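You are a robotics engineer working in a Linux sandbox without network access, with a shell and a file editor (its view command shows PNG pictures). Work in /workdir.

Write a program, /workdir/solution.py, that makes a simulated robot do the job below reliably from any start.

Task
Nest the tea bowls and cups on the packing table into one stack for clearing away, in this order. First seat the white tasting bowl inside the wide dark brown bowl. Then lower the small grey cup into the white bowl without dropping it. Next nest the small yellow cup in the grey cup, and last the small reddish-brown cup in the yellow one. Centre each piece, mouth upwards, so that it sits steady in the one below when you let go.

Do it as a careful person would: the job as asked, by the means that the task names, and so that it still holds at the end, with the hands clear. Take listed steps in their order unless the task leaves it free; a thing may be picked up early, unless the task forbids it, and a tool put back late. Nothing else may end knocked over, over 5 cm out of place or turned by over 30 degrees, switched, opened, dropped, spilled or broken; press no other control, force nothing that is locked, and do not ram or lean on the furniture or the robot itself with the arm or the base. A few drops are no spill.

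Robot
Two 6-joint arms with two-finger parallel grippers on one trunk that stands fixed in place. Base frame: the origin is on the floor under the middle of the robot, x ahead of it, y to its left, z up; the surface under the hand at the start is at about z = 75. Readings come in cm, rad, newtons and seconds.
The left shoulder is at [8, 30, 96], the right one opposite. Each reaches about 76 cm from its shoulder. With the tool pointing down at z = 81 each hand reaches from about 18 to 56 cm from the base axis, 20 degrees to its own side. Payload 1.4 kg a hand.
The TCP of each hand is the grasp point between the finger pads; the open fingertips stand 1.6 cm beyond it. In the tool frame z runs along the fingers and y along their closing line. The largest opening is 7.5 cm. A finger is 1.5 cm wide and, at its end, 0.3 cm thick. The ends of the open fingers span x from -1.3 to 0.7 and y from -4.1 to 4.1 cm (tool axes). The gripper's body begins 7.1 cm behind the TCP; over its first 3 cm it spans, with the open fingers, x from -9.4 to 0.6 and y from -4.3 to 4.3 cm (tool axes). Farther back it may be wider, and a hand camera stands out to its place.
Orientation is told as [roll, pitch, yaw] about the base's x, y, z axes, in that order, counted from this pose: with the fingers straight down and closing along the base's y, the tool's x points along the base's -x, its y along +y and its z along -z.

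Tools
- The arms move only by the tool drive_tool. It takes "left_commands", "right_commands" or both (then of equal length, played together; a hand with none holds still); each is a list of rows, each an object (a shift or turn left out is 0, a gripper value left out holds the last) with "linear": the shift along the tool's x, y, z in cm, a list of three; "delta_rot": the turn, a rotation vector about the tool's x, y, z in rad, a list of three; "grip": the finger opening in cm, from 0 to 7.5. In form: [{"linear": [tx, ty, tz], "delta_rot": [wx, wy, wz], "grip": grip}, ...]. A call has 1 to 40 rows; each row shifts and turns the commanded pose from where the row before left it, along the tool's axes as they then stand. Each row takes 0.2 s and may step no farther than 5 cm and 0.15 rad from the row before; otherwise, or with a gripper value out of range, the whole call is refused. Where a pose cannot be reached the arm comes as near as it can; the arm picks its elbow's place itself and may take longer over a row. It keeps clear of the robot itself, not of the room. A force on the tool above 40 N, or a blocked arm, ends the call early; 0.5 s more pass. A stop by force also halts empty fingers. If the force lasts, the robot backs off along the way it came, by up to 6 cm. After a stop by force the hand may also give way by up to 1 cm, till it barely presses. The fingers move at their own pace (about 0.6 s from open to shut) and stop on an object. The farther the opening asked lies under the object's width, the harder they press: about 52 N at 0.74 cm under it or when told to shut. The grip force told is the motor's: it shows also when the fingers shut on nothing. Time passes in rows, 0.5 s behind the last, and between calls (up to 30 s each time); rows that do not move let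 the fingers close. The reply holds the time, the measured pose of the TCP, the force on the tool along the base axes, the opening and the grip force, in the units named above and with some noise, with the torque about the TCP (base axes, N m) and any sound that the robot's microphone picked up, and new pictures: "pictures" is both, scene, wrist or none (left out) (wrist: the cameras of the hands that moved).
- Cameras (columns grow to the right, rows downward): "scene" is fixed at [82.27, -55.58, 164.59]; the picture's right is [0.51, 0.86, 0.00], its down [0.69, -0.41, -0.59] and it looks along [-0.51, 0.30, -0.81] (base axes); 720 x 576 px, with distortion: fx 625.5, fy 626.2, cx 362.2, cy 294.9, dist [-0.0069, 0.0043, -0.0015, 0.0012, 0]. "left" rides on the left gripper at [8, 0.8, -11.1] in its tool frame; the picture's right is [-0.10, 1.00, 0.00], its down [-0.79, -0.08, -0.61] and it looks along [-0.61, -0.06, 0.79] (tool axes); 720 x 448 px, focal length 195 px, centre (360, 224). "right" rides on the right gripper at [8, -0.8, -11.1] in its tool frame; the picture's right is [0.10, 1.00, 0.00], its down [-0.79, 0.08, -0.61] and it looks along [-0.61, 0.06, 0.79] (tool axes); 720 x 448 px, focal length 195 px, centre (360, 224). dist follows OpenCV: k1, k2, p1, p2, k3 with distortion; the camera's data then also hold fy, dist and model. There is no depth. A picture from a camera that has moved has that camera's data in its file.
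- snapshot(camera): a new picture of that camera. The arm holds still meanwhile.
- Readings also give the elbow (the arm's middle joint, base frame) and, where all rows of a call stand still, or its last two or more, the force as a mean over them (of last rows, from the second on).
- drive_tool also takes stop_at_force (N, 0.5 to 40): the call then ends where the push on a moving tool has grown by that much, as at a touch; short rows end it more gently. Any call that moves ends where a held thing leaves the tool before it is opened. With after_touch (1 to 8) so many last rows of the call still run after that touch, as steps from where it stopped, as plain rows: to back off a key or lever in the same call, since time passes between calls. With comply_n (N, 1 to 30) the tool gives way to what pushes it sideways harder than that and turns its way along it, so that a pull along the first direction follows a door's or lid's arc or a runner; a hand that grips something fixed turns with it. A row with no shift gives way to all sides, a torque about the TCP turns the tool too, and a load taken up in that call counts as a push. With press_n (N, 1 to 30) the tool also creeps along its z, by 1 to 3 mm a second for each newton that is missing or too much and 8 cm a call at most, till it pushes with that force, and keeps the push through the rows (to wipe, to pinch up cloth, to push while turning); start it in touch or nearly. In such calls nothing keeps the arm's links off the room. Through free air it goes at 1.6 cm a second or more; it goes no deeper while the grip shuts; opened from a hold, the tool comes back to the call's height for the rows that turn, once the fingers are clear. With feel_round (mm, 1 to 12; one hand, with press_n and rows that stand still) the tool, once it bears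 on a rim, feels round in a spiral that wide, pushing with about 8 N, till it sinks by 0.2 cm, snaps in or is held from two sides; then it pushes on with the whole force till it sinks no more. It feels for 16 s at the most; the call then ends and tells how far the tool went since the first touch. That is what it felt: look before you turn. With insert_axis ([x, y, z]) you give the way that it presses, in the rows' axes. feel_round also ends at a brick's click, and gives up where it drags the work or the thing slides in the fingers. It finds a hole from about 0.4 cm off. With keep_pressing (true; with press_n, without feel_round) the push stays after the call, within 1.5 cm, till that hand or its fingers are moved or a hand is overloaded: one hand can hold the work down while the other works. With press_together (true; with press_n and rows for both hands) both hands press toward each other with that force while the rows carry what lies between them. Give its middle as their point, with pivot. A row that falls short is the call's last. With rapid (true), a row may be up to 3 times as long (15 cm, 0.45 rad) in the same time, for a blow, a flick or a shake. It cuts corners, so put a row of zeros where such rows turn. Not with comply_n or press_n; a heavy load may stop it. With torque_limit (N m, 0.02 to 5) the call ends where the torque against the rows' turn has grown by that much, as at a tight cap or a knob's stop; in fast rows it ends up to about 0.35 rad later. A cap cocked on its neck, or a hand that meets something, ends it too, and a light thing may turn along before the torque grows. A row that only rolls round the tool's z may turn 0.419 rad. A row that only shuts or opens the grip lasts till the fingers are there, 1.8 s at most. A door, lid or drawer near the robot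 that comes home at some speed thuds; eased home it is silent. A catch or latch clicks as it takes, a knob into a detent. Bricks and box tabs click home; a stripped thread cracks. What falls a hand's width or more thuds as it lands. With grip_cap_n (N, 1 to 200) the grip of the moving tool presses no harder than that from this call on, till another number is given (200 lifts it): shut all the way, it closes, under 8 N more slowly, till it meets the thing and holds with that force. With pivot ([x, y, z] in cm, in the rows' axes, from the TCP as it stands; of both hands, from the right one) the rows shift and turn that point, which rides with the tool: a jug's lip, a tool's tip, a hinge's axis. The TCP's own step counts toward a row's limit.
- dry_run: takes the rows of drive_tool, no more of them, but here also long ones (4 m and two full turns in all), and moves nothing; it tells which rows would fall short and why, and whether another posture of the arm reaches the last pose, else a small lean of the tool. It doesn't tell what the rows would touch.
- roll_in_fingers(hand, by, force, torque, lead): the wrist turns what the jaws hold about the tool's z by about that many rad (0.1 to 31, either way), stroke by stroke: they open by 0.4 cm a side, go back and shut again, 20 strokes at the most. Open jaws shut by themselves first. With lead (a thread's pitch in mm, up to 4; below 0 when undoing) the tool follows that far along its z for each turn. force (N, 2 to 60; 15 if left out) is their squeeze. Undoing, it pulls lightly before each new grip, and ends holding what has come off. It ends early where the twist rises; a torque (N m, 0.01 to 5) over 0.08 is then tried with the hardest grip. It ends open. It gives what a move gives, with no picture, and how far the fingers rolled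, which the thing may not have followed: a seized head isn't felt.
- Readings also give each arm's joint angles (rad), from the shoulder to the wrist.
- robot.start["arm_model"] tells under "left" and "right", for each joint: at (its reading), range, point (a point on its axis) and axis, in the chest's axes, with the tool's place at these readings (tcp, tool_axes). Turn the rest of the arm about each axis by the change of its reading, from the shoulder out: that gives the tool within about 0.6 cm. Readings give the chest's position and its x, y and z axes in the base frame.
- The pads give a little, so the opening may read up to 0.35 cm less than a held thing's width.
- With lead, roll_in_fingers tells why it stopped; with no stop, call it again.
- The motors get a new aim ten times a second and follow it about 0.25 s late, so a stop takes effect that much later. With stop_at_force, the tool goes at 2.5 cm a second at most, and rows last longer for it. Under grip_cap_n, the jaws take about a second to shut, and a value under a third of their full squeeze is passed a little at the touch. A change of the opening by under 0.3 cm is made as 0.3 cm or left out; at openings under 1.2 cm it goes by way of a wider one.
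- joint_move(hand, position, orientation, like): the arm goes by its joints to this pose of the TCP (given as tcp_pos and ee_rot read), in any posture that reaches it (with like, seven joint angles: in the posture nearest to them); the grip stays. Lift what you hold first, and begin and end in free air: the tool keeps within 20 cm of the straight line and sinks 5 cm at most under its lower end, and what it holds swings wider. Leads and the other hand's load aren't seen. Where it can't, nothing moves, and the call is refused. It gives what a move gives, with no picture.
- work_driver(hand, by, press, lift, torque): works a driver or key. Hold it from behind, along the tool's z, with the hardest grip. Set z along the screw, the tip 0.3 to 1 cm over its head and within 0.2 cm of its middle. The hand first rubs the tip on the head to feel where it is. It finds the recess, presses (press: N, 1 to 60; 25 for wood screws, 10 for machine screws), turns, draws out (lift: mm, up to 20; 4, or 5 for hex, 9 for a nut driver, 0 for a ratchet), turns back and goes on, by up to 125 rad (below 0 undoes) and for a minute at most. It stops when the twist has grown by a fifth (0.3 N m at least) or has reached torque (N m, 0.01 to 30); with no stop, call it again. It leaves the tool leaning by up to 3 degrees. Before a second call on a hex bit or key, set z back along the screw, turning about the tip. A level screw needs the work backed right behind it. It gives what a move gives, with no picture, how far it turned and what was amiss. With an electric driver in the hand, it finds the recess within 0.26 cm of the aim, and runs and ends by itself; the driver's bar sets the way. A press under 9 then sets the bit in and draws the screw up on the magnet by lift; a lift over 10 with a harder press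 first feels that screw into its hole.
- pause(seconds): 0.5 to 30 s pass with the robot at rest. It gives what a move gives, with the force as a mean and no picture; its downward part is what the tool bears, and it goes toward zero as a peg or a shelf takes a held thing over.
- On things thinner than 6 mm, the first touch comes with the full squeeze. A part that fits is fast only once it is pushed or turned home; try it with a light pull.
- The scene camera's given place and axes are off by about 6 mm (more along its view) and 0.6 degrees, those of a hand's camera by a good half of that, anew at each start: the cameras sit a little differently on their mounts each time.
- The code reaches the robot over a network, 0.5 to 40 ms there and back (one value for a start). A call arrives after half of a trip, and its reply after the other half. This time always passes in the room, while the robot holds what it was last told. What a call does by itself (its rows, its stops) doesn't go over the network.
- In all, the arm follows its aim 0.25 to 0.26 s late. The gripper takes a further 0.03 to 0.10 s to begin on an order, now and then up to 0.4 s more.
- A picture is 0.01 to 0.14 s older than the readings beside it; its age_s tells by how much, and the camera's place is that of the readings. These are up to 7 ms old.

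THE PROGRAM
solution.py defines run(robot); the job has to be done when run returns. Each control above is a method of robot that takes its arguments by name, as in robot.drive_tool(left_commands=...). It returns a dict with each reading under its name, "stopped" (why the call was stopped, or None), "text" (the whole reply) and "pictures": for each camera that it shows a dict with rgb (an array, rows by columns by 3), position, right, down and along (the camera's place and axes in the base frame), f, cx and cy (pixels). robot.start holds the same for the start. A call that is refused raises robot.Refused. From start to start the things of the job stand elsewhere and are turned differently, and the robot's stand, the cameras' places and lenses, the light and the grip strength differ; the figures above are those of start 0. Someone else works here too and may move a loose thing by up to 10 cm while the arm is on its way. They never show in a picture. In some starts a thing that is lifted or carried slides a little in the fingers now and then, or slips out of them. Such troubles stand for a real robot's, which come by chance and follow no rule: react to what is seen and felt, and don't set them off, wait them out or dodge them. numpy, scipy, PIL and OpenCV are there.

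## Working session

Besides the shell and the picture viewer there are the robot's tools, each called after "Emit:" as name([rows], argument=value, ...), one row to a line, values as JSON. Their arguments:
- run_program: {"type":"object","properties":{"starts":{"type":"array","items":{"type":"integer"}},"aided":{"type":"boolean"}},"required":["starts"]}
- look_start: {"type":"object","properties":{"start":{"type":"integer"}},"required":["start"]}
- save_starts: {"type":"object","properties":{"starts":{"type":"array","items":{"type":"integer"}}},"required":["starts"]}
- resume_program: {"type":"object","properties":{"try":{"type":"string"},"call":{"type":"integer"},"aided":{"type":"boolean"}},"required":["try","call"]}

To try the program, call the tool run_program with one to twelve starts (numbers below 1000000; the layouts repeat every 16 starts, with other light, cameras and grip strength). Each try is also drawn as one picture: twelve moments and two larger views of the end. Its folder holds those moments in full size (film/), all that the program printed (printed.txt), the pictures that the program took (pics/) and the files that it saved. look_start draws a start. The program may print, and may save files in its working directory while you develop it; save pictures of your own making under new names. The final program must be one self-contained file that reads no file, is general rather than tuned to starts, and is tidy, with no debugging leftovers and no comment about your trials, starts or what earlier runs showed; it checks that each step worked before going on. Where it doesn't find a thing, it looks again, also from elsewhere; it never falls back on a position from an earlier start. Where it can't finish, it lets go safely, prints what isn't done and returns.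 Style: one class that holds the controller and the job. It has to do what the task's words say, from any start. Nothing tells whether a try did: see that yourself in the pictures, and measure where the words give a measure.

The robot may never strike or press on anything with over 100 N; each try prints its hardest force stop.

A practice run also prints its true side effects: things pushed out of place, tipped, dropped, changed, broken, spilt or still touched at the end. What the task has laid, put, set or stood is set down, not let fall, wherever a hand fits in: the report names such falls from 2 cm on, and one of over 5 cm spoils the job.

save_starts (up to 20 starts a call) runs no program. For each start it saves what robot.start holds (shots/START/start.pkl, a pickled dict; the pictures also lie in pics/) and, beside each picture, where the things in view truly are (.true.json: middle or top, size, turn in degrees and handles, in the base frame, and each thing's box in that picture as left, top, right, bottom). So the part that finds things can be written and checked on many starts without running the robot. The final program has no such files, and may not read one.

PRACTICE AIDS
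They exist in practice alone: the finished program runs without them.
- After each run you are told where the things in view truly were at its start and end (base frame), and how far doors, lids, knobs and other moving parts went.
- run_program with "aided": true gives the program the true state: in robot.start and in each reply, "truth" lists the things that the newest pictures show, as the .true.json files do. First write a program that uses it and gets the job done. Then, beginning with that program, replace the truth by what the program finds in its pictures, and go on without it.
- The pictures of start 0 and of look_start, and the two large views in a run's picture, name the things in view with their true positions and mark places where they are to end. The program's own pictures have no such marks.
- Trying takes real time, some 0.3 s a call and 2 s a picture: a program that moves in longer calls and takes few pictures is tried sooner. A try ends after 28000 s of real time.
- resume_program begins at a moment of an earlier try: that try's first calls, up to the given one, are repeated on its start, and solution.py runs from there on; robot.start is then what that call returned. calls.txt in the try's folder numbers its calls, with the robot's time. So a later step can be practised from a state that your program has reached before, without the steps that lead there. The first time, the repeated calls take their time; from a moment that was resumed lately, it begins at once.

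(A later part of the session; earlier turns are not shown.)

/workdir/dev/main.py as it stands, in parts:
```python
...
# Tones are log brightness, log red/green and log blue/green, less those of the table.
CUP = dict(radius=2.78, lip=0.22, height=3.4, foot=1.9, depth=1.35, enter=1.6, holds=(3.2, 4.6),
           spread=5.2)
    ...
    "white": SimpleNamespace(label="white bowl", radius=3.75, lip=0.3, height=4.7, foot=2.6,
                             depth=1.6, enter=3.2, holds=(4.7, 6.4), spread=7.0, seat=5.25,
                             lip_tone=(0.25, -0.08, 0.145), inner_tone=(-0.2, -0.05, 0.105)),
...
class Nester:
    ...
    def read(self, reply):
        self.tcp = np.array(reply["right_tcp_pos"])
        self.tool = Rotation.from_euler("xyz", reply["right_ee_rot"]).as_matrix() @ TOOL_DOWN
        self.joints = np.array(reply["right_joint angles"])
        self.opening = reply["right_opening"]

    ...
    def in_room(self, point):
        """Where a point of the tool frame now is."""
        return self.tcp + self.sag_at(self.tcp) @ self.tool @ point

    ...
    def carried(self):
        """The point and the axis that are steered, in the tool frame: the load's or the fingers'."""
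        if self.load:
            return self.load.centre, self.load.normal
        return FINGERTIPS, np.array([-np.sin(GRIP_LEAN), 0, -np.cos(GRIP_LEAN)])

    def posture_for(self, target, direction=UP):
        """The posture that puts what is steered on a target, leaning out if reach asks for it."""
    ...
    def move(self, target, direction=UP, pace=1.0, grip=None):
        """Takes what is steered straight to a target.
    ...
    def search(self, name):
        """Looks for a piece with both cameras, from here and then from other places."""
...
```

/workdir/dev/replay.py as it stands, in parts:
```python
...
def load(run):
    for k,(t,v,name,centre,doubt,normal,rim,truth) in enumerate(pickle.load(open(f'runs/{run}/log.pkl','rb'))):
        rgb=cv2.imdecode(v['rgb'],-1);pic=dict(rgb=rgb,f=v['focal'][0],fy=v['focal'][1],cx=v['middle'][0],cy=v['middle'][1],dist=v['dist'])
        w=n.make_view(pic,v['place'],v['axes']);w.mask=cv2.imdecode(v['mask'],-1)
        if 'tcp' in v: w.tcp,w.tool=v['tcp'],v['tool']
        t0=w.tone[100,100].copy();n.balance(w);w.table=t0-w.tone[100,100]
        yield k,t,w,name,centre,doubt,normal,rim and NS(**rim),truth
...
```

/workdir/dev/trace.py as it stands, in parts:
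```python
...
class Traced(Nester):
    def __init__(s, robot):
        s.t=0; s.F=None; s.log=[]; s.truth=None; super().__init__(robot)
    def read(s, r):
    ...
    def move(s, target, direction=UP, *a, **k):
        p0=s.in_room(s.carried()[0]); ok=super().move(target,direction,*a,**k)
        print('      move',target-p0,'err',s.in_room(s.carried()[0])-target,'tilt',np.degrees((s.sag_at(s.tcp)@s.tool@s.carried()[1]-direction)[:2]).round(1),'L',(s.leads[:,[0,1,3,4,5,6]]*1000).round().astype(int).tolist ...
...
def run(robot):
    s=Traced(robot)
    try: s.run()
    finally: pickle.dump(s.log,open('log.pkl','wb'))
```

```bash
cd /workdir && cat > dev/summ.py <<'E'
import sys,re,glob,numpy as np
np.set_printoptions(precision=2,suppress=True,linewidth=200)
E={'down':[],'up':[],'far':[]}
for d in sorted(sum([glob.glob(f'runs/{a}*') for a in sys.argv[1:]],[])):
    L=open(d+'/printed.txt').read().split('\n');print('==',d)
    for l in L:
        m=re.search(r'move \[(.*?)\] err \[(.*?)\] tilt \[(.*?)\]',l)
        if m:
            mv,e,t=(np.array(g.split(),float) for g in m.groups())
            k='far' if np.linalg.norm(mv[:2])>2 else 'down' if mv[2]<0 else 'up';E[k].append(np.r_[e,t])
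            if k=='down' and np.linalg.norm(e)>.45: print('   ',l[:90])
        if re.search(r'!!|NONE|off centre|Stopped|PICK|Error|Not ',l): print(l[:200])
for k,v in E.items():
    if v: print(k,len(v),'mean',np.mean(v,0),'sd',np.std(v,0),'max',np.abs(v).max(0))
E
python dev/summ.py 009; grep -E "move|PICK|PLACE|grip" runs/009_start8/printed.txt | cut -c1-200
```

```text
== runs/009_start3
PICK ('white',)
white bowl in brown bowl: 0.1 cm off centre, -0.2 cm above its seat, tilted 0 degrees
PICK ('grey',)
grey cup in white bowl: 0.2 cm off centre, -0.1 cm above its seat, tilted 0 degrees
PICK ('yellow',)
yellow cup in grey cup: 0.0 cm off centre, +0.1 cm above its seat, tilted 1 degrees
PICK ('red',)
reddish-brown cup in yellow cup: 0.2 cm off centre, +0.0 cm above its seat, tilted 1 degrees
== runs/009_start4
PICK ('white',)
white bowl in brown bowl: 0.4 cm off centre, -0.1 cm above its seat, tilted 0 degrees
PICK ('grey',)
          move [-0.5   0.11 -3.32] err [-0.32 -0.   -0.36] tilt [ 0.8 -0.1] L [[-3, -14, -24, 
grey cup in white bowl: 0.0 cm off centre, -0.1 cm above its seat, tilted 1 degrees
PICK ('yellow',)
yellow cup in grey cup: 0.0 cm off centre, +0.2 cm above its seat, tilted 4 degrees
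PICK ('red',)
reddish-brown cup in yellow cup: 0.1 cm off centre, +0.1 cm above its seat, tilted 2 degrees
== runs/009_start8
PICK ('white',)
white bowl in brown bowl: 0.3 cm off centre, -0.0 cm above its seat, tilted 0 degrees
PICK ('grey',)
          move [ 0.71 -1.09 -6.87] err [0.64 0.09 0.6 ] tilt [-6.5 -0.8] L [[-2, -16, -1, -20,
          move [-0.47 -0.47 -3.17] err [0.46 0.24 0.66] tilt [-6.3 -1.3] L [[-3, -16, -1, -14,
          move [-0.46 -0.24 -0.66] err [0.25 0.01 0.71] tilt [-5.6 -0.9] L [[-3, -16, -1, -14,
          move [-0.1  -0.36 -3.69] err [ 0.1  -0.1   0.59] tilt [-0.8 -0.1] L [[-2, -14, -1, -
          move [-0.1   0.1  -2.62] err [0.21 0.02 0.45] tilt [-0.8  0. ] L [[-2, -14, -1, -10,
grey cup in white bowl: 0.1 cm off centre, -0.2 cm above its seat, tilted 1 degrees
PICK ('yellow',)
yellow cup in grey cup: 0.1 cm off centre, +0.1 cm above its seat, tilted 3 degrees
PICK ('red',)
          move [-0.19 -0.09 -6.1 ] err [ 0.29 -0.1   0.82] tilt [-3.5  1.1] L [[-3, -18, 6, -7
reddish-brown cup in yellow cup: 0.3 cm off centre, +0.2 cm above its seat, tilted 1 degrees
down 60 mean [ 0.    0.    0.04 -0.48 -0.03] sd [0.17 0.1  0.26 1.62 0.38] max [0.64 0.24 0.82 6.5  1.3 ]
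up 34 mean [ 0.   -0.   -0.13 -0.26  0.07] sd [0.17 0.11 0.34 1.3  0.36] max [0.42 0.23 0.85 4.8  1.1 ]
far 33 mean [-0.02  0.03  0.02 -0.42  0.04] sd [0.18 0.09 0.3  1.72 0.46] max [0.42 0.25 0.6  7.3  1.8 ]
      move [ 8.16 14.3  -6.18] err [-0.24 -0.   -0.13] tilt [0.5 0.1] L [[-3, -11, -5, -6, -1, -3], [2, 11, 3, 3, 1, 1]]
      move [ 8.45 14.32 -6.37] err [ 0.1  -0.05  0.  ] tilt [0.1 0.1] L [[-3, -11, -1, -6, -1, -3], [3, 9, 3, 3, 1, 1]]
PICK ('white',)
      move [-0.1   0.05 -0.  ] err [ 0.22  0.03 -0.01] tilt [-0.3 -0.3] L [[-3, -11, -1, -1, -1, -3], [3, 9, 3, 3, 1, 1]]
      move [ 0.22 -0.75 -5.22] err [-0.05  0.04  0.23] tilt [-0.   0.1] L [[-4, -11, -1, -6, -1, -3], [3, 11, 5, 3, 1, 1]]
      move [ 0.17 -0.2  -3.1 ] err [ 0.09 -0.13  0.05] tilt [-0.1  0. ] L [[-3, -11, -1, -5, -1, -3], [3, 13, 4, 3, 1, 1]]
  t=24.8 grip 7.0 -> 5.43 pt=[43.58 -6.37 77.89]
      move [ 0.    0.   10.02] err [-0.42 -0.23 -0.85] tilt [1.3 0.7] L [[-3, -17, -7, -5, -1, -3], [3, 13, 4, 2, 1, 1]]
PLACE ('white', 'brown')
      move [0.   0.   0.85] err [-0.12 -0.05 -0.2 ] tilt [0.4 0.3] L [[-3, -20, -7, -8, -1, -3], [3, 13, 5, 2, 1, 1]]
      move [  3.95 -28.44   0.2 ] err [-0.24  0.09 -0.4 ] tilt [ 0.7 -0. ] L [[-4, -20, -7, -8, -1, -3], [3, 13, 5, 2, 1, 1]]
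      move [ 1.09 -2.44  0.36] err [-0.19  0.02 -0.5 ] tilt [ 0.9 -0.3] L [[-3, -20, -7, -8, -1, -3], [3, 7, 5, 0, 3, 3]]
PLACE ('white', 'brown')
      move [ 0.19 -0.02  0.5 ] err [-0.01  0.06 -0.08] tilt [ 0.1 -0. ] L [[-3, -22, -7, -8, -1, -3], [3, 7, 5, 0, 3, 3]]
      move [ 0.17  0.06 -2.55] err [-0.26 -0.11 -0.09] tilt [0.7 0. ] L [[-1, -22, -7, -14, -3, -3], [3, 6, 5, 0, 3, 3]]
      move [ 0.2   0.07 -2.01] err [-0.06  0.05 -0.04] tilt [0.  0.2] L [[-1, -22, -7, -13, -5, -3], [3, 6, 3, 0, 3, 3]]
      move [ 0.15  0.   -3.7 ] err [-0.05  0.01  0.06] tilt [0.4 0.1] L [[-1, -22, -7, -19, -8, -3], [3, 6, 6, 0, 3, 3]]
  t=50.9 grip 3.2 -> 3.19 pt=[ 48.2  -37.31  78.25]
      move [0.   0.   7.75] err [ 0.29 -0.01  0.44] tilt [-1. -0.] L [[-1, -16, -7, -19, -8, -3], [3, 6, 6, 4, 6, 3]]
PICK ('grey',)
      move [14.58 18.08 -0.44] err [0.27 0.04 0.54] tilt [-7.3 -1.8] L [[-1, -16, -1, -19, -8, -3], [5, 1, 6, -2, 6, 3]]
      move [ 0.71 -1.09 -6.87] err [0.64 0.09 0.6 ] tilt [-6.5 -0.8] L [[-2, -16, -1, -20, -8, -3], [5, -4, 6, -2, 2, 3]]
      move [-0.47 -0.47 -3.17] err [0.46 0.24 0.66] tilt [-6.3 -1.3] L [[-3, -16, -1, -14, -5, -3], [5, -4, 5, -2, 2, 3]]
      move [-0.46 -0.24 -0.66] err [0.25 0.01 0.71] tilt [-5.6 -0.9] L [[-3, -16, -1, -14, -5, -3], [5, -6, 5, -8, 2, 3]]
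      move [-0.25 -0.01 -0.71] err [-0.09  0.08 -0.31] tilt [-5.  -0.9] L [[-3, -16, -1, -8, -5, -3], [5, -6, -1, -8, 2, 3]]
  t=72.2 grip 5.2 -> 3.25 pt=[ 64.17 -20.6   76.89]
      move [0.   0.   9.67] err [0.15 0.03 0.47] tilt [-4.8 -0.7] L [[-3, -14, -1, -8, -5, -3], [5, -6, -1, -10, 2, 3]]
PLACE ('grey', 'white')
      move [-16.54 -16.42  -0.47] err [0.1  0.09 0.17] tilt [-0.1 -0.1] L [[-4, -14, -1, -11, -5, -3], [5, -6, 3, -10, 2, 3]]
      move [-0.1  -0.36 -3.69] err [ 0.1  -0.1   0.59] tilt [-0.8 -0.1] L [[-2, -14, -1, -12, -5, -3], [5, 0, 3, -10, 4, 3]]
      move [-0.1   0.1  -2.62] err [0.21 0.02 0.45] tilt [-0.8  0. ] L [[-2, -14, -1, -10, -5, -3], [5, 6, 2, -10, 4, 3]]
      move [-0.14  0.18 -2.89] err [0.1  0.08 0.25] tilt [-0.5 -0.1] L [[-2, -14, -1, -8, -2, -3], [5, 11, 1, -10, 4, 3]]
  t=92.7 grip 1.6 -> 1.57 pt=[ 48.23 -36.92  77.37]
      move [0.   0.   8.63] err [ 0.06 -0.02 -0.69] tilt [0.5 0.1] L [[-2, -14, -1, -8, -2, -3], [5, 11, 1, -4, 3, 3]]
PICK ('yellow',)
      move [0.   0.   0.69] err [ 0.12  0.01 -0.03] tilt [0.  0.1] L [[-2, -17, 2, -8, -2, -3], [5, 11, 1, -5, 3, 3]]
      move [ -5.4  -11.13   0.03] err [ 0.01  0.12 -0.44] tilt [ 0.7 -0.2] L [[-4, -17, 2, -8, -2, -3], [5, 11, 1, -5, 3, 3]]
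      move [ 0.85 -3.14  0.44] err [-0.14 -0.01 -0.19] tilt [ 0.2 -0.1] L [[-3, -17, -1, -8, -2, -3], [5, 10, 1, -3, 3, 3]]
      move [ 0.14  0.01 -6.32] err [ 0.19 -0.06  0.22] tilt [-0.2  0.2] L [[-3, -17, -1, -10, -2, -3], [5, 11, 5, -3, 3, 3]]
      move [-0.04  0.21 -2.75] err [0.17 0.01 0.23] tilt [-0.2  0.1] L [[-3, -17, -1, -12, -2, -3], [5, 13, 7, -3, 3, 3]]
      move [-0.17 -0.01 -0.23] err [ 0.04 -0.13 -0.  ] tilt [-0.1  0.2] L [[-3, -17, -1, -12, -2, -3], [5, 13, 7, -3, 3, 3]]
  t=113.4 grip 5.2 -> 3.61 pt=[ 44.05 -51.04  76.97]
      move [0.  0.  9.8] err [0.09 0.16 0.01] tilt [ 0.  -0.1] L [[-3, -18, 1, -12, -2, -3], [5, 13, 7, -5, 3, 3]]
PLACE ('yellow', 'grey')
      move [ 3.76 13.74 -0.01] err [-0.31  0.09 -0.6 ] tilt [ 1.1 -0.4] L [[-3, -18, 1, -12, -2, -3], [5, 13, 7, -5, 3, 3]]
      move [ 0.28  0.04 -3.82] err [ 0.04 -0.19 -0.21] tilt [0.5 0.1] L [[-3, -18, 1, -17, -4, -3], [5, 7, 13, -5, 3, 3]]
      move [-0.09  0.03 -1.49] err [-0.06  0.04 -0.  ] tilt [0.1 0.2] L [[-3, -18, 1, -18, -4, -3], [5, 8, 12, -5, 0, 3]]
  t=128.7 grip 1.6 -> 1.62 pt=[ 47.98 -37.1   79.43]
      move [0.   0.   6.57] err [ 0.13  0.04 -0.01] tilt [-0.3  0.1] L [[-3, -18, 0, -18, -4, -3], [5, 8, 12, -1, 0, 3]]
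PICK ('red',)
      move [12.21 -5.88  0.01] err [ 0.15 -0.05  0.28] tilt [-2.8  0.6] L [[-2, -18, 6, -18, -4, -3], [5, 2, 12, -7, 0, 3]]
      move [ 1.   -2.32 -0.28] err [ 0.19  0.09 -0.39] tilt [-5.9  1.5] L [[-3, -18, 6, -13, -4, -3], [5, -4, 12, -7, 2, 3]]
      move [-0.19 -0.09 -6.1 ] err [ 0.29 -0.1   0.82] tilt [-3.5  1.1] L [[-3, -18, 6, -7, -4, -3], [5, 2, 12, -7, 2, 3]]
      move [-0.14  0.07 -3.3 ] err [0.18 0.05 0.36] tilt [-2.7  0.7] L [[-3, -18, 6, -13, -4, -3], [5, -1, 18, -7, 2, 3]]
      move [-0.18 -0.05 -0.36] err [ 0.02  0.04 -0.05] tilt [-2.4  0.6] L [[-3, -22, 6, -17, -4, -3], [5, -1, 24, -7, 2, 3]]
  t=149.1 grip 5.2 -> 3.61 pt=[ 61.67 -45.31  77.06]
      move [0.   0.   9.74] err [-0.05 -0.01 -0.61] tilt [-3.4  0.8] L [[-3, -22, 6, -17, -4, -3], [5, -1, 24, -13, 2, 3]]
PLACE ('red', 'yellow')
      move [0.   0.   0.61] err [ 0.04  0.09 -0.24] tilt [-4.   1.1] L [[-3, -26, 6, -18, -4, -3], [5, -1, 27, -13, 2, 3]]
      move [-13.69   8.23   0.24] err [-0.42  0.17 -0.14] tilt [ 0.4 -0.1] L [[-3, -21, 6, -17, -4, -3], [4, -1, 21, -13, 2, 3]]
      move [ 0.36 -0.18 -2.16] err [-0.26  0.05  0.07] tilt [0.1 0.4] L [[-5, -21, 6, -16, -10, -7], [4, 4, 15, -13, 2, 3]]
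      move [ 0.24 -0.24 -1.86] err [-0.07  0.08 -0.03] tilt [0.1 0. ] L [[-7, -21, 6, -16, -10, -7], [4, 5, 13, -13, 2, 3]]
  t=166.2 grip 1.6 -> 1.65 pt=[ 47.94 -37.11  81.83]
      move [0.   0.   4.17] err [0.17 0.11 0.06] tilt [-0.9 -0.2] L [[-7, -16, 0, -16, -10, -7], [4, 5, 13, -7, 6, 2]]
      move [-13.11   5.    10.44] err [0.1  0.13 0.17] tilt [-0.7  0.4] L [[-7, -11, 0, -16, -10, -7], [-2, 5, 12, -3, 6, 2]]
```

```bash
cd /workdir && python - <<'E'
s=open('dev/main.py').read()
s=s.replace("holds=(3.2, 4.6)","holds=(2.6, 4.8)").replace("holds=(4.7, 6.4)","holds=(4.3, 6.6)")
open('dev/main.py','w').write(s)
t=open('dev/trace.py').read()
t=t.replace("s.t=0; s.F=None;","s.moves=[]; s.t=0; s.F=None;")
t=t.replace("p0=s.in_room(s.carried()[0]); ok=super().move(target,direction,*a,**k)","p0=s.in_room(s.carried()[0]); b=(s.joints,s.tcp,s.tool,s.posture_for(target,direction)); ok=super().move(target,direction,*a,**k); s.moves.append((b,s.aim,s.joints,s.tcp,s.tool,ok,s.load and s.load.name))")
t=t.replace("finally: pickle.dump(s.log,open('log.pkl','wb'))","finally: pickle.dump(s.log,open('log.pkl','wb')); pickle.dump((s.moves,{k:v for k,v in robot.start.items()}),open('moves.pkl','wb'))")
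open('dev/trace.py','w').write(t)
E
cat dev/main.py dev/trace.py > solution.py && python -c "import solution"
```

```text
(no output)
```

Emit:
run_program(starts=[5,6,7,9,10,11,12,13,14,15,17,18], aided=true)

```text
start 5: the program ran to its end; ended at 163 s after 94 calls; force stops 0; side effects: none; picture: runs/010_start5/film.png
truly, at the start (base frame, cm): tasting bowl middle [38.0, -17.4, 77.3], turned 177.0 degrees; slop bowl middle [40.1, -34.2, 78.1], turned -178.0 degrees; tea cup middle [58.8, -20.6, 76.7], turned 90.0 degrees; tea cup middle [40.4, -51.3, 76.7], turned -65.0 degrees; tea cup middle [52.7, -45.7, 76.7], turned -159.0 degrees; display turntable plug middle [37.0, 49.0, 85.0], turned 90.0 degrees; display turntable cord middle [40.6, 44.7, 76.6]; turntable plate middle [53.5, 37.0, 79.0], turned to -0.0 degrees (shut 0.0, open 360.0); tea cloth middle [41.9, 11.3, 75.1], its own corners [[48.0, -0.9, 75.1], [51.4, 20.6, 75.1], [36.4, 23.2, 75.1], [33.0, 1.8, 75.2]], 100% lying open; display turntable middle [54.8, 37.0, 76.7], turned 90.0 degrees; tea jar middle [56.7, -31.3, 78.3], turned 90.0 degrees; teapot lid middle [52.5, -17.0, 81.0], turned 122.0 degrees; rubber stamp middle [42.0, -65.0, 78.9], turned 90.0 degrees; teapot middle [51.9, -17.7, 77.8], turned 52.0 degrees; cork stopper middle [64.1, -33.3, 81.6], turned 90.0 degrees; worn gift box lid middle [60.7, 5.2, 82.0], turned 92.0 degrees
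truly, at the end (base frame, cm): tasting bowl middle [40.3, -33.7, 77.9], turned 150.0 degrees; slop bowl middle [40.1, -34.2, 78.1], turned -178.0 degrees; tea cup middle [40.3, -33.6, 77.8], turned 75.0 degrees; tea cup middle [40.2, -33.6, 79.8], turned -41.0 degrees; tea cup middle [40.4, -33.7, 81.8], turned -147.0 degrees; display turntable plug middle [37.0, 49.0, 85.0], turned 90.0 degrees; teapot lid middle [52.5, -17.0, 81.0], turned 122.0 degrees; display turntable cord middle [40.6, 44.7, 76.6]; tea jar middle [56.7, -31.3, 78.3], turned 90.0 degrees; teapot middle [51.9, -17.7, 77.8], turned 51.0 degrees; turntable plate middle [53.5, 37.0, 79.0], turned to -0.0 degrees (shut 0.0, open 360.0); tea cloth middle [41.9, 11.3, 75.1], its own corners [[48.0, -0.9, 75.1], [51.4, 20.6, 75.1], [36.4, 23.2, 75.1], [33.0, 1.8, 75.2]], 100% lying open; display turntable middle [54.8, 37.0, 76.7], turned 90.0 degrees; cork stopper middle [64.1, -33.3, 81.6], turned 90.0 degrees; tea caddy middle [64.1, -33.3, 78.2], turned 90.0 degrees; clay teapot lid middle [66.9, -26.3, 80.7], turned 90.0 degrees
truly, parts that move: turntable plate turns from 0 (shut) to 360 (open) degrees: -0 at the start, -0 to -0 on the way, -0 at the end; ink pad lid turns from 0 (shut) to 180 (open) degrees: 180 at the start, 180 to 180 on the way, 180 at the end
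L [[-3, -18, -8, -5, -7, -7], [5, 16, 4, 1, 4, 5]]
   TRUE [('tasti', [40.3, -33.7, 77.9], 0), ('slop ', [40.1, -34.2, 78.1], 0), ('tea c', [40.3, -33.7, 77.8], 0), ('tea c', [40.2, -33.6, 79.8], 2), ('tea c', [40.5, -33.6, 87.2], 1)]
   #29 see red [ 40.79 -33.48  88.12] d=[ 0.02  0.05 -0.01] n=[0.8 0.5] q=0.88 seen=0.47 tool=[-0.4   0.06  0.53] sag=[-0.1 -2.5]
   #30 see yellow [ 40.45 -33.5   80.7 ] d=[ 0.01  0.06 -0.05] n=[ 0.9 -1.7] q=0.74 seen=0.79 sag=[-0.1 -2.5]
  t=151.7 n=7 pt=[ 40.14 -33.43  84.78] lag=[-0.11  0.08  0.31] lean=17 F=[0.5 0.6 0.9] op=3.71
      move [-0.32 -0.04 -3.03] err [-0.31  0.07 -0.3 ] tilt [ 0.9 -0.2] L [[-4, -18, -8, -9, -7, -9], [5, 12, 3, 1, 4, 5]]
   TRUE [('tasti', [40.3, -33.7, 77.9], 0), ('slop ', [40.1, -34.2, 78.1], 0), ('tea c', [40.3, -33.7, 77.8], 0), ('tea c', [40.2, -33.6, 79.8], 2), ('tea c', [39.9, -33.5, 83.8], 1)]
   #31 see red [ 40.14 -33.44  84.81] d=[-0.03  0.04  0.02] n=[ 0.7 -0.6] q=0.87 seen=0.47 tool=[-0.38  0.06  0.5 ] sag=[-0.1 -2.5]
   #32 see yellow [ 40.44 -33.62  80.66] d=[-0.01 -0.13 -0.04] n=[ 0.8 -1.9] q=0.65 seen=0.56 sag=[-0.1 -2.5]
  t=153.8 n=5 pt=[ 40.39 -33.62  83.04] lag=[-0.01  0.09  0.18] lean=18 F=[ 3.1 -0.1  0.6] op=3.74
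      move [ 0.33 -0.2  -1.51] err [-0.05  0.   -0.25] tilt [0.5 0. ] L [[-4, -18, -8, -10, -7, -9], [5, 6, 4, 1, 2, 5]]
  t=154.7 n=2 pt=[ 40.46 -33.56  82.85] lag=[0.06 0.15 0.29] lean=18 F=[-1.1 -0.4  1.7] op=3.74
  t=155.7 n=2 pt=[ 40.53 -33.62  82.73] lag=[0.13 0.09 0.47] lean=18 F=[0.5 0.2 2.1] op=3.74
  t=156.6 n=2 pt=[ 40.56 -33.63  82.7 ] lag=[0.16 0.08 0.74] lean=18 F=[-0.1 -0.2  4.3] op=3.74
  t=157.8 grip 1.6 -> 1.55 pt=[ 40.59 -33.67  81.28]
  t=159.9 n=8 pt=[ 40.67 -33.5   86.18] lag=[-0.33  0.04 -0.61] lean=17 F=[-2.1  0.1 -2.7] op=1.55
      move [0.   0.   4.72] err [0.07 0.17 0.18] tilt [-0.5 -0.4] L [[-4, -14, -10, -10, -7, -9], [5, 6, 4, 4, 7, 5]]
   TRUE [('tasti', [40.3, -33.7, 77.9], 0), ('slop ', [40.1, -34.2, 78.1], 0), ('tea c', [40.3, -33.6, 77.8], 0), ('tea c', [40.2, -33.6, 79.8], 2), ('tea c', [40.4, -33.7, 81.8], 1)]
   #33 see red [ 40.38 -33.55  82.9 ] d=[-0.18  0.08  0.2 ] n=[-0.9 -0.9] q=0.84 seen=0.93 sag=[-0.1 -2.5]
reddish-brown cup in yellow cup: 0.1 cm off centre, +0.2 cm above its seat, tilted 1 degrees
  t=162.7 n=10 pt=[ 35.1  -31.98  96.65] lag=[-0.02 -0.02 -0.48] lean=17 F=[-0.3  0.2 -1.9] op=1.55
      move [-5.67  1.5  10.32] err [0.1  0.02 0.15] tilt [-0.2 -0.1] L [[-4, -14, -10, -10, -7, -9], [5, 6, 4, 3, 8, 5]]

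start 6: the program ran to its end; ended at 159 s after 92 calls; force stops 0; side effects: none; picture: runs/010_start6/film.png
truly, at the start (base frame, cm): tasting bowl middle [38.0, -14.4, 77.3], turned 76.0 degrees; slop bowl middle [38.9, -40.9, 78.1], turned 85.0 degrees; tea cup middle [58.8, -20.6, 76.7], turned 90.0 degrees; tea cup middle [44.3, -54.7, 76.7], turned 107.0 degrees; tea cup middle [56.4, -43.7, 76.7], turned -139.0 degrees; display turntable plug middle [37.0, 49.0, 85.0], turned 90.0 degrees; display turntable cord middle [40.6, 44.7, 76.6]; turntable plate middle [53.5, 37.0, 79.0], turned to -0.0 degrees (shut 0.0, open 360.0); tea cloth middle [41.9, 11.3, 75.1], its own corners [[48.0, -0.9, 75.1], [51.4, 20.6, 75.1], [36.4, 23.2, 75.1], [33.0, 1.8, 75.2]], 100% lying open; display turntable middle [54.8, 37.0, 76.7], turned 90.0 degrees; tea jar middle [56.7, -31.3, 78.3], turned 90.0 degrees; teapot lid middle [52.5, -17.0, 81.0], turned 122.0 degrees; rubber stamp middle [42.0, -65.0, 78.9], turned 90.0 degrees; teapot middle [51.9, -17.7, 77.8], turned 52.0 degrees; cork stopper middle [64.1, -33.3, 81.6], turned 90.0 degrees; worn gift box lid middle [60.7, 5.2, 82.0], turned 92.0 degrees
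truly, at the end (base frame, cm): tasting bowl middle [38.9, -41.0, 77.9], turned 29.0 degrees; slop bowl middle [38.9, -40.9, 78.1], turned 85.0 degrees; tea cup middle [38.7, -41.0, 77.8], turned 62.0 degrees; tea cup middle [38.7, -41.1, 79.7], turned 123.0 degrees; tea cup middle [38.8, -40.9, 81.7], turned -143.0 degrees; display turntable plug middle [37.0, 49.0, 85.0], turned 90.0 degrees; teapot lid middle [52.5, -17.0, 81.0], turned 122.0 degrees; display turntable cord middle [40.6, 44.7, 76.6]; tea jar middle [56.7, -31.3, 78.3], turned 90.0 degrees; teapot middle [51.9, -17.7, 77.8], turned 51.0 degrees; turntable plate middle [53.5, 37.0, 79.0], turned to -0.0 degrees (shut 0.0, open 360.0); tea cloth middle [41.9, 11.3, 75.1], its own corners [[48.0, -0.9, 75.1], [51.4, 20.6, 75.1], [36.4, 23.2, 75.1], [33.0, 1.8, 75.2]], 100% lying open; cork stopper middle [64.1, -33.3, 81.6], turned 90.0 degrees; display turntable middle [54.8, 37.0, 76.7], turned 90.0 degrees; tea caddy middle [64.1, -33.3, 78.2], turned 90.0 degrees; clay teapot lid middle [66.9, -26.3, 80.7], turned 90.0 degrees
truly, parts that move: turntable plate turns from 0 (shut) to 360 (open) degrees: -0 at the start, -0 to -0 on the way, -0 at the end; ink pad lid turns from 0 (shut) to 180 (open) degrees: 180 at the start, 180 to 180 on the way, 180 at the end; dial turns from 0 (shut) to 355 (open) degrees: 0 at the start, 0 to 0 on the way, 0 at the end
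13, -11, -8], [2, 18, 9, 1, 5, 2]]
   TRUE [('tasti', [38.8, -41.0, 77.9], 0), ('slop ', [38.9, -40.9, 78.1], 0), ('tea c', [38.7, -41.0, 77.8], 0), ('tea c', [38.7, -41.1, 79.7], 2), ('tea c', [38.6, -41.1, 86.6], 1)]
   #29 see red [ 38.56 -41.41  88.18] d=[ 0.02 -0.04  0.12] n=[ 0.8 -0.7] q=0.83 seen=0.44 tool=[-0.47 -0.03  0.34] sag=[0.8 1.6]
   #30 see yellow [ 38.67 -41.26  81.19] d=[-0.06  0.05  0.  ] n=[-0.9  2.4] q=0.83 seen=0.73 sag=[0.8 1.6]
  t=148.0 n=6 pt=[ 38.47 -41.34  85.39] lag=[-0.02 -0.13  0.56] lean=18 F=[-0.5 -0.2  1.5] op=3.58
      move [ 0.1   0.17 -2.63] err [-0.19 -0.08 -0.19] tilt [ 0.6 -0.2] L [[-3, -15, -4, -18, -11, -8], [5, 14, 10, 1, 6, 3]]
   TRUE [('tasti', [38.8, -41.0, 77.9], 0), ('slop ', [38.9, -40.9, 78.1], 0), ('tea c', [38.7, -41.0, 77.8], 0), ('tea c', [38.7, -41.1, 79.7], 2), ('tea c', [38.5, -41.2, 83.8], 1)]
   #31 see red [ 38.51 -41.32  85.34] d=[ 0.03  0.   -0.03] n=[ 0.5 -0.1] q=0.90 seen=0.44 tool=[-0.48  0.01  0.38] sag=[0.8 1.6]
   #32 see yellow [ 38.7  -41.15  81.18] d=[ 0.03  0.11 -0.01] n=[-1.2  2.4] q=0.79 seen=0.60 sag=[0.8 1.6]
  t=149.9 n=5 pt=[ 38.68 -40.94  83.61] lag=[ 0.01 -0.09  0.43] lean=18 F=[ 1.  -1.4 -0.1] op=3.6
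      move [ 0.19  0.16 -1.55] err [-0.02  0.21 -0.2 ] tilt [ 0.2 -0.3] L [[-3, -15, -4, -17, -11, -8], [2, 11, 9, 1, 6, 3]]
  t=150.8 n=2 pt=[ 38.77 -40.95  83.34] lag=[ 0.1  -0.1   0.46] lean=18 F=[-0.5 -0.9  1.1] op=3.6
  t=151.7 n=2 pt=[ 38.86 -40.93  83.21] lag=[ 0.19 -0.08  0.63] lean=18 F=[-1.2 -1.2  4.6] op=3.6
  t=152.7 n=2 pt=[ 38.88 -41.01  83.2 ] lag=[ 0.21 -0.16  0.92] lean=18 F=[ 0.3 -0.8  5.1] op=3.62
  t=153.8 grip 1.6 -> 1.62 pt=[ 38.69 -40.98  81.48]
  t=155.9 n=8 pt=[ 38.58 -40.89  86.21] lag=[-0.36  0.14 -0.38] lean=17 F=[-0.4  0.6 -1.4] op=1.62
      move [0.   0.   4.52] err [-0.11  0.09  0.21] tilt [-0.1  0.1] L [[-3, -9, -6, -17, -11, -8], [2, 11, 9, -2, 6, 3]]
   TRUE [('tasti', [38.9, -41.0, 77.9], 0), ('slop ', [38.9, -40.9, 78.1], 0), ('tea c', [38.7, -41.0, 77.8], 0), ('tea c', [38.7, -41.1, 79.7], 2), ('tea c', [38.8, -40.9, 81.7], 2)]
   #33 see red [ 38.7  -41.07  83.26] d=[-0.18 -0.06  0.06] n=[-2.4 -0.2] q=0.90 seen=0.87 sag=[0.8 1.6]
reddish-brown cup in yellow cup: 0.1 cm off centre, +0.0 cm above its seat, tilted 2 degrees
  t=158.9 n=11 pt=[ 35.15 -31.86  96.61] lag=[-0.02  0.18 -0.32] lean=17 F=[ 0.5 -0.6 -2. ] op=1.62
      move [-3.58  8.89 10.29] err [0.15 0.14 0.11] tilt [0.1 0.3] L [[-3, -13, -6, -17, -11, -8], [-3, 11, 9, -5, 6, 3]]

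start 7: the program ran to its end; ended at 164 s after 94 calls; force stops 0; side effects: none; picture: runs/010_start7/film.png
truly, at the start (base frame, cm): tasting bowl middle [38.9, -9.4, 77.3], turned -84.0 degrees; slop bowl middle [39.3, -37.2, 78.1], turned 45.0 degrees; tea cup middle [58.8, -20.6, 76.7], turned 90.0 degrees; tea cup middle [46.0, -54.1, 76.7], turned -169.0 degrees; tea cup middle [57.0, -43.7, 76.7], turned -100.0 degrees; display turntable plug middle [37.0, 49.0, 85.0], turned 90.0 degrees; display turntable cord middle [40.6, 44.7, 76.6]; turntable plate middle [53.5, 37.0, 79.0], turned to -0.0 degrees (shut 0.0, open 360.0); tea cloth middle [41.9, 11.3, 75.1], its own corners [[48.0, -0.9, 75.1], [51.4, 20.6, 75.1], [36.4, 23.2, 75.1], [33.0, 1.8, 75.2]], 100% lying open; display turntable middle [54.8, 37.0, 76.7], turned 90.0 degrees; tea jar middle [56.7, -31.3, 78.3], turned 90.0 degrees; teapot lid middle [52.5, -17.0, 81.0], turned 122.0 degrees; rubber stamp middle [42.0, -65.0, 78.9], turned 90.0 degrees; teapot middle [51.9, -17.7, 77.8], turned 52.0 degrees; cork stopper middle [64.1, -33.3, 81.6], turned 90.0 degrees; tea caddy middle [64.1, -33.3, 78.2], turned 90.0 degrees
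truly, at the end (base frame, cm): tasting bowl middle [39.4, -37.2, 77.9], turned -115.0 degrees; slop bowl middle [39.3, -37.2, 78.1], turned 45.0 degrees; tea cup middle [39.3, -37.1, 77.8], turned 68.0 degrees; tea cup middle [39.4, -37.1, 79.8], turned -151.0 degrees; tea cup middle [39.2, -37.1, 81.8], turned -97.0 degrees; display turntable plug middle [37.0, 49.0, 85.0], turned 90.0 degrees; teapot lid middle [52.5, -17.0, 81.0], turned 122.0 degrees; display turntable cord middle [40.6, 44.7, 76.6]; tea jar middle [56.7, -31.3, 78.3], turned 90.0 degrees; teapot middle [51.9, -17.7, 77.8], turned 51.0 degrees; turntable plate middle [53.5, 37.0, 79.0], turned to -0.0 degrees (shut 0.0, open 360.0); tea cloth middle [41.9, 11.3, 75.1], its own corners [[48.0, -0.9, 75.1], [51.4, 20.6, 75.1], [36.4, 23.2, 75.1], [33.0, 1.8, 75.2]], 100% lying open; cork stopper middle [64.1, -33.3, 81.6], turned 90.0 degrees; display turntable middle [54.8, 37.0, 76.7], turned 90.0 degrees; tea caddy middle [64.1, -33.3, 78.2], turned 90.0 degrees; clay teapot lid middle [66.9, -26.3, 80.7], turned 90.0 degrees
truly, parts that move: turntable plate turns from 0 (shut) to 360 (open) degrees: -0 at the start, -0 to -0 on the way, -0 at the end; ink pad lid turns from 0 (shut) to 180 (open) degrees: 180 at the start, 180 to 180 on the way, 180 at the end; dial turns from 0 (shut) to 355 (open) degrees: 0 at the start, 0 to 0 on the way, 0 at the end
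lop ', [39.3, -37.2, 78.1], 0), ('tea c', [39.3, -37.1, 77.8], 0), ('tea c', [39.3, -37.1, 79.8], 3), ('tea c', [39.3, -37.2, 87.0], 0)]
   #31 see red [ 39.67 -37.03  88.17] d=[-0.01  0.05  0.04] n=[ 0.6 -0.1] q=0.90 seen=0.47 tool=[-0.35  0.04  0.58] sag=[-0.6 -0.2]
   #32 see yellow [ 39.48 -36.91  80.92] d=[ 0.04  0.09 -0.07] n=[-3.6 -1.6] q=0.80 seen=0.77 sag=[-0.6 -0.2]
  t=152.4 n=6 pt=[ 39.48 -36.83  85.25] lag=[-0.01 -0.01  0.39] lean=17 F=[-0.4 -0.9  1.1] op=3.78
      move [-0.16  0.13 -2.9 ] err [-0.    0.08 -0.05] tilt [ 0.6 -0.2] L [[-5, -13, -8, -12, -6, -8], [2, 9, 6, 4, 1, 0]]
   TRUE [('tasti', [39.4, -37.2, 77.9], 0), ('slop ', [39.3, -37.2, 78.1], 0), ('tea c', [39.3, -37.1, 77.8], 0), ('tea c', [39.3, -37.1, 79.8], 3), ('tea c', [39.2, -37.0, 84.1], 0)]
   #33 see red [ 39.48 -36.81  85.23] d=[-0.03  0.05 -0.01] n=[ 0.7 -0.2] q=0.89 seen=0.49 tool=[-0.34  0.04  0.58] sag=[-0.6 -0.2]
   #34 see yellow [ 39.44 -36.95  80.93] d=[-0.04 -0.04  0.  ] n=[-3.6 -1.2] q=0.71 seen=0.62 sag=[-0.6 -0.2]
  t=154.5 n=6 pt=[ 39.46 -37.    83.52] lag=[0.09 0.12 0.36] lean=18 F=[-0.2 -0.3  0.9] op=3.78
      move [-0.03 -0.12 -1.69] err [ 0.02 -0.05 -0.04] tilt [-0.  -0.1] L [[-5, -13, -8, -12, -6, -8], [2, 8, 7, 4, 1, 0]]
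  t=155.4 n=2 pt=[ 39.39 -36.98  83.23] lag=[0.03 0.14 0.37] lean=18 F=[0.7 0.3 1.1] op=3.78
  t=156.4 n=2 pt=[ 39.43 -36.99  82.95] lag=[0.06 0.13 0.39] lean=18 F=[0.6 0.5 2. ] op=3.78
  t=157.3 n=2 pt=[ 39.45 -37.    82.93] lag=[0.08 0.12 0.67] lean=18 F=[-0.6 -1.4  3.7] op=3.78
  t=158.2 n=2 pt=[ 39.48 -36.99  82.89] lag=[0.11 0.13 0.93] lean=18 F=[-0.5  0.3  6.5] op=3.81
  t=159.3 grip 1.6 -> 1.62 pt=[ 39.38 -37.02  81.43]
  t=161.4 n=8 pt=[ 39.38 -37.02  86.22] lag=[-0.29  0.12 -0.39] lean=17 F=[ 0.9  0.3 -1.3] op=1.62
      move [0.   0.   4.57] err [-0.   -0.01  0.22] tilt [-0.3 -0.1] L [[-5, -9, -8, -12, -6, -8], [2, 8, 7, 2, 1, 0]]
   TRUE [('tasti', [39.4, -37.2, 77.9], 0), ('slop ', [39.3, -37.2, 78.1], 0), ('tea c', [39.3, -37.1, 77.8], 0), ('tea c', [39.4, -37.1, 79.8], 3), ('tea c', [39.2, -37.1, 81.8], 1)]
   #35 see red [ 39.27 -36.99  83.11] d=[-0.21  0.    0.22] n=[-0.8 -0.2] q=0.84 seen=0.89 sag=[-0.6 -0.2]
reddish-brown cup in yellow cup: 0.2 cm off centre, +0.2 cm above its seat, tilted 1 degrees
  t=164.1 n=10 pt=[ 35.06 -31.87  96.65] lag=[-0.08  0.12 -0.31] lean=17 F=[-0.3 -0.7 -2.2] op=1.62
      move [-4.38  5.02 10.28] err [0.06 0.13 0.15] tilt [-0.1  0.1] L [[-5, -9, -5, -12, -6, -8], [-2, 8, 7, -1, 1, 0]]

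start 9: the program ran to its end; ended at 171 s after 95 calls; force stops 0; side effects: none; picture: runs/010_start9/film.png
truly, at the start (base frame, cm): tasting bowl middle [38.4, -12.4, 77.3], turned 0.0 degrees; slop bowl middle [41.6, -39.7, 78.1], turned -1.0 degrees; tea cup middle [58.8, -20.6, 76.7], turned 90.0 degrees; tea cup middle [41.0, -54.5, 76.7], turned 53.0 degrees; tea cup middle [56.2, -45.1, 76.7], turned 13.0 degrees; display turntable plug middle [37.0, 49.0, 85.0], turned 90.0 degrees; display turntable cord middle [40.6, 44.8, 76.6]; turntable plate middle [53.5, 37.0, 79.0], turned to -0.0 degrees (shut 0.0, open 360.0); tea cloth middle [41.9, 11.4, 75.1], its own corners [[48.0, -0.8, 75.1], [51.4, 20.6, 75.1], [36.4, 23.2, 75.1], [33.0, 1.8, 75.2]], 100% lying open; display turntable middle [54.8, 37.0, 76.7], turned 90.0 degrees; teapot lid middle [52.5, -17.0, 81.0], turned 122.0 degrees; tea jar middle [56.7, -31.3, 78.3], turned 90.0 degrees; teapot middle [51.9, -17.7, 77.8], turned 52.0 degrees; cork stopper middle [64.1, -33.3, 81.6], turned 90.0 degrees; rubber stamp middle [42.0, -65.0, 78.9], turned 90.0 degrees; tea caddy middle [64.1, -33.3, 78.2], turned 90.0 degrees
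truly, at the end (base frame, cm): tasting bowl middle [41.5, -39.4, 77.9], turned -43.0 degrees; slop bowl middle [41.6, -39.7, 78.1], turned -1.0 degrees; tea cup middle [41.6, -39.3, 77.8], turned 69.0 degrees; tea cup middle [41.7, -39.3, 79.8], turned 72.0 degrees; tea cup middle [41.6, -39.3, 81.7], turned 9.0 degrees; display turntable plug middle [37.0, 49.0, 85.0], turned 90.0 degrees; teapot lid middle [52.5, -17.0, 81.0], turned 122.0 degrees; display turntable cord middle [40.6, 44.8, 76.6]; tea jar middle [56.7, -31.3, 78.3], turned 90.0 degrees; teapot middle [51.9, -17.7, 77.8], turned 51.0 degrees; turntable plate middle [53.5, 37.0, 79.0], turned to -0.0 degrees (shut 0.0, open 360.0); tea cloth middle [41.9, 11.4, 75.1], its own corners [[48.0, -0.8, 75.1], [51.4, 20.6, 75.1], [36.4, 23.2, 75.1], [33.0, 1.8, 75.2]], 100% lying open; cork stopper middle [64.1, -33.3, 81.6], turned 90.0 degrees; display turntable middle [54.8, 37.0, 76.7], turned 90.0 degrees; tea caddy middle [64.1, -33.3, 78.2], turned 90.0 degrees; clay teapot lid middle [66.9, -26.2, 80.7], turned 90.0 degrees
truly, parts that move: turntable plate turns from 0 (shut) to 360 (open) degrees: -0 at the start, -0 to -0 on the way, -0 at the end; ink pad lid turns from 0 (shut) to 180 (open) degrees: 180 at the start, 180 to 180 on the way, 180 at the end; dial turns from 0 (shut) to 355 (open) degrees: 0 at the start, 0 to 0 on the way, 0 at the end; tea scale tare button slides from 0 (shut) to 2 (open) mm: -0 at the start, -0 to -0 on the way, -0 at the end
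-39.4, 77.9], 0), ('slop ', [41.6, -39.7, 78.1], 0), ('tea c', [41.6, -39.3, 77.8], 0), ('tea c', [41.7, -39.3, 79.8], 2), ('tea c', [41.3, -39.2, 86.1], 1)]
   #31 see red [ 41.61 -39.5   87.64] d=[-0.03 -0.01  0.  ] n=[0.8 1.1] q=0.83 seen=0.40 tool=[-0.5  -0.01  0.62] sag=[1.7 2.1]
   #32 see yellow [ 41.77 -39.54  81.42] d=[ 0.02 -0.07  0.11] n=[-2.8 -1.8] q=0.72 seen=0.72 sag=[1.7 2.1]
  t=158.9 n=5 pt=[ 41.62 -39.45  85.53] lag=[0.03 0.03 0.21] lean=25 F=[0.  0.6 1.8] op=3.58
      move [ 0.19 -0.03 -1.88] err [-0.15  0.09 -0.27] tilt [0.7 0.1] L [[-4, -15, -8, -7, -7, -6], [5, 6, 5, 2, 4, 3]]
   TRUE [('tasti', [41.5, -39.4, 77.9], 0), ('slop ', [41.6, -39.7, 78.1], 0), ('tea c', [41.6, -39.3, 77.8], 0), ('tea c', [41.7, -39.3, 79.8], 2), ('tea c', [41.4, -39.1, 84.0], 0)]
   #33 see red [ 41.64 -39.42  85.51] d=[-0.02 -0.01 -0.01] n=[0.7 0.1] q=0.88 seen=0.42 tool=[-0.5   0.02  0.64] sag=[1.7 2.1]
   #34 see yellow [ 41.69 -39.52  81.46] d=[-0.08  0.02  0.03] n=[-2.5 -1.4] q=0.61 seen=0.61 sag=[1.7 2.1]
  t=161.1 n=5 pt=[ 41.69 -39.49  84.  ] lag=[0.11 0.02 0.22] lean=26 F=[-0.1  1.   1.7] op=3.58
      move [ 0.06 -0.09 -1.43] err [ 0.    0.03 -0.09] tilt [ 0.4 -0.4] L [[-3, -15, -8, -12, -4, -6], [5, 2, 9, 2, 4, 3]]
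  t=162.0 n=2 pt=[ 41.65 -39.51  83.73] lag=[0.07 0.   0.25] lean=26 F=[1.2 0.3 0.5] op=3.58
  t=163.0 n=2 pt=[ 41.73 -39.5   83.48] lag=[0.15 0.01 0.3 ] lean=26 F=[ 2.1 -0.4  1.6] op=3.58
  t=163.9 n=2 pt=[ 41.8  -39.54  83.28] lag=[ 0.21 -0.03  0.39] lean=26 F=[1.  0.7 1. ] op=3.58
  t=164.9 n=2 pt=[ 41.86 -39.57  83.21] lag=[ 0.27 -0.06  0.62] lean=26 F=[-0.9  0.2  3.8] op=3.58
  t=166.0 grip 1.6 -> 1.6 pt=[ 41.85 -39.55  82.08]
  t=168.0 n=7 pt=[ 42.01 -39.47  86.16] lag=[-0.1  -0.02  0.02] lean=18 F=[-3.8 -0.8 -0.2] op=1.6
      move [0.   0.   3.92] err [0.16 0.07 0.16] tilt [-0.8 -0. ] L [[-3, -15, -12, -12, -4, -6], [5, 7, 9, 8, 5, 1]]
   TRUE [('tasti', [41.5, -39.4, 77.9], 0), ('slop ', [41.6, -39.7, 78.1], 0), ('tea c', [41.6, -39.3, 77.8], 0), ('tea c', [41.7, -39.3, 79.8], 2), ('tea c', [41.6, -39.3, 81.7], 1)]
   #35 see red [ 41.56 -39.34  83.32] d=[-0.29  0.23  0.11] n=[-0.7 -0.9] q=0.83 seen=0.88 sag=[1.7 2.1]
reddish-brown cup in yellow cup: 0.2 cm off centre, -0.2 cm above its seat, tilted 1 degrees
  t=171.1 n=11 pt=[ 35.09 -31.96  96.64] lag=[ 0.02 -0.   -0.58] lean=17 F=[-0.5 -1.  -1.4] op=1.6
      move [-7.01  7.47 10.34] err [0.09 0.04 0.14] tilt [-0.2 -0. ] L [[-3, -15, -12, -12, -4, -6], [4, 7, 9, 7, 5, 1]]

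start 10: the program ran to its end; ended at 154 s after 89 calls; force stops 0; side effects: none; picture: runs/010_start10/film.png
truly, at the start (base frame, cm): tasting bowl middle [39.0, -15.0, 77.3], turned 90.0 degrees; slop bowl middle [40.7, -36.3, 78.1], turned 83.0 degrees; tea cup middle [58.8, -20.6, 76.7], turned 90.0 degrees; tea cup middle [43.8, -52.3, 76.7], turned -25.0 degrees; tea cup middle [56.9, -42.4, 76.7], turned -27.0 degrees; display turntable plug middle [37.0, 49.0, 85.0], turned 90.0 degrees; display turntable cord middle [40.6, 44.8, 76.6]; turntable plate middle [53.5, 37.0, 79.0], turned to -0.0 degrees (shut 0.0, open 360.0); tea cloth middle [41.9, 11.4, 75.1], its own corners [[48.0, -0.8, 75.1], [51.4, 20.6, 75.1], [36.4, 23.2, 75.1], [33.0, 1.8, 75.2]], 100% lying open; display turntable middle [54.8, 37.0, 76.7], turned 90.0 degrees; teapot lid middle [52.5, -17.0, 81.0], turned 122.0 degrees; tea jar middle [56.7, -31.3, 78.3], turned 90.0 degrees; teapot middle [51.9, -17.7, 77.8], turned 52.0 degrees; rubber stamp middle [42.0, -65.0, 78.9], turned 90.0 degrees; worn gift box lid middle [60.7, 5.3, 82.0], turned 92.0 degrees; cork stopper middle [64.1, -33.3, 81.6], turned 90.0 degrees
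truly, at the end (base frame, cm): tasting bowl middle [40.8, -36.2, 77.9], turned 55.0 degrees; slop bowl middle [40.7, -36.3, 78.1], turned 83.0 degrees; tea cup middle [40.7, -36.2, 77.8], turned 69.0 degrees; tea cup middle [40.7, -36.2, 79.8], turned -4.0 degrees; tea cup middle [40.7, -36.3, 81.9], turned -23.0 degrees; display turntable plug middle [37.0, 49.0, 85.0], turned 90.0 degrees; teapot lid middle [52.5, -17.0, 81.0], turned 122.0 degrees; tea jar middle [56.7, -31.3, 78.3], turned 90.0 degrees; teapot middle [51.9, -17.7, 77.8], turned 51.0 degrees; turntable plate middle [53.5, 37.0, 79.0], turned to -0.0 degrees (shut 0.0, open 360.0); tea cloth middle [41.9, 11.4, 75.1], its own corners [[48.0, -0.8, 75.1], [51.4, 20.6, 75.1], [36.4, 23.2, 75.1], [33.0, 1.8, 75.2]], 100% lying open; cork stopper middle [64.1, -33.3, 81.6], turned 90.0 degrees; display turntable middle [54.8, 37.0, 76.7], turned 90.0 degrees; tea caddy middle [64.1, -33.3, 78.2], turned 90.0 degrees; clay teapot lid middle [66.9, -26.2, 80.7], turned 90.0 degrees; teapot lid middle [60.2, -10.9, 81.2], turned 162.0 degrees
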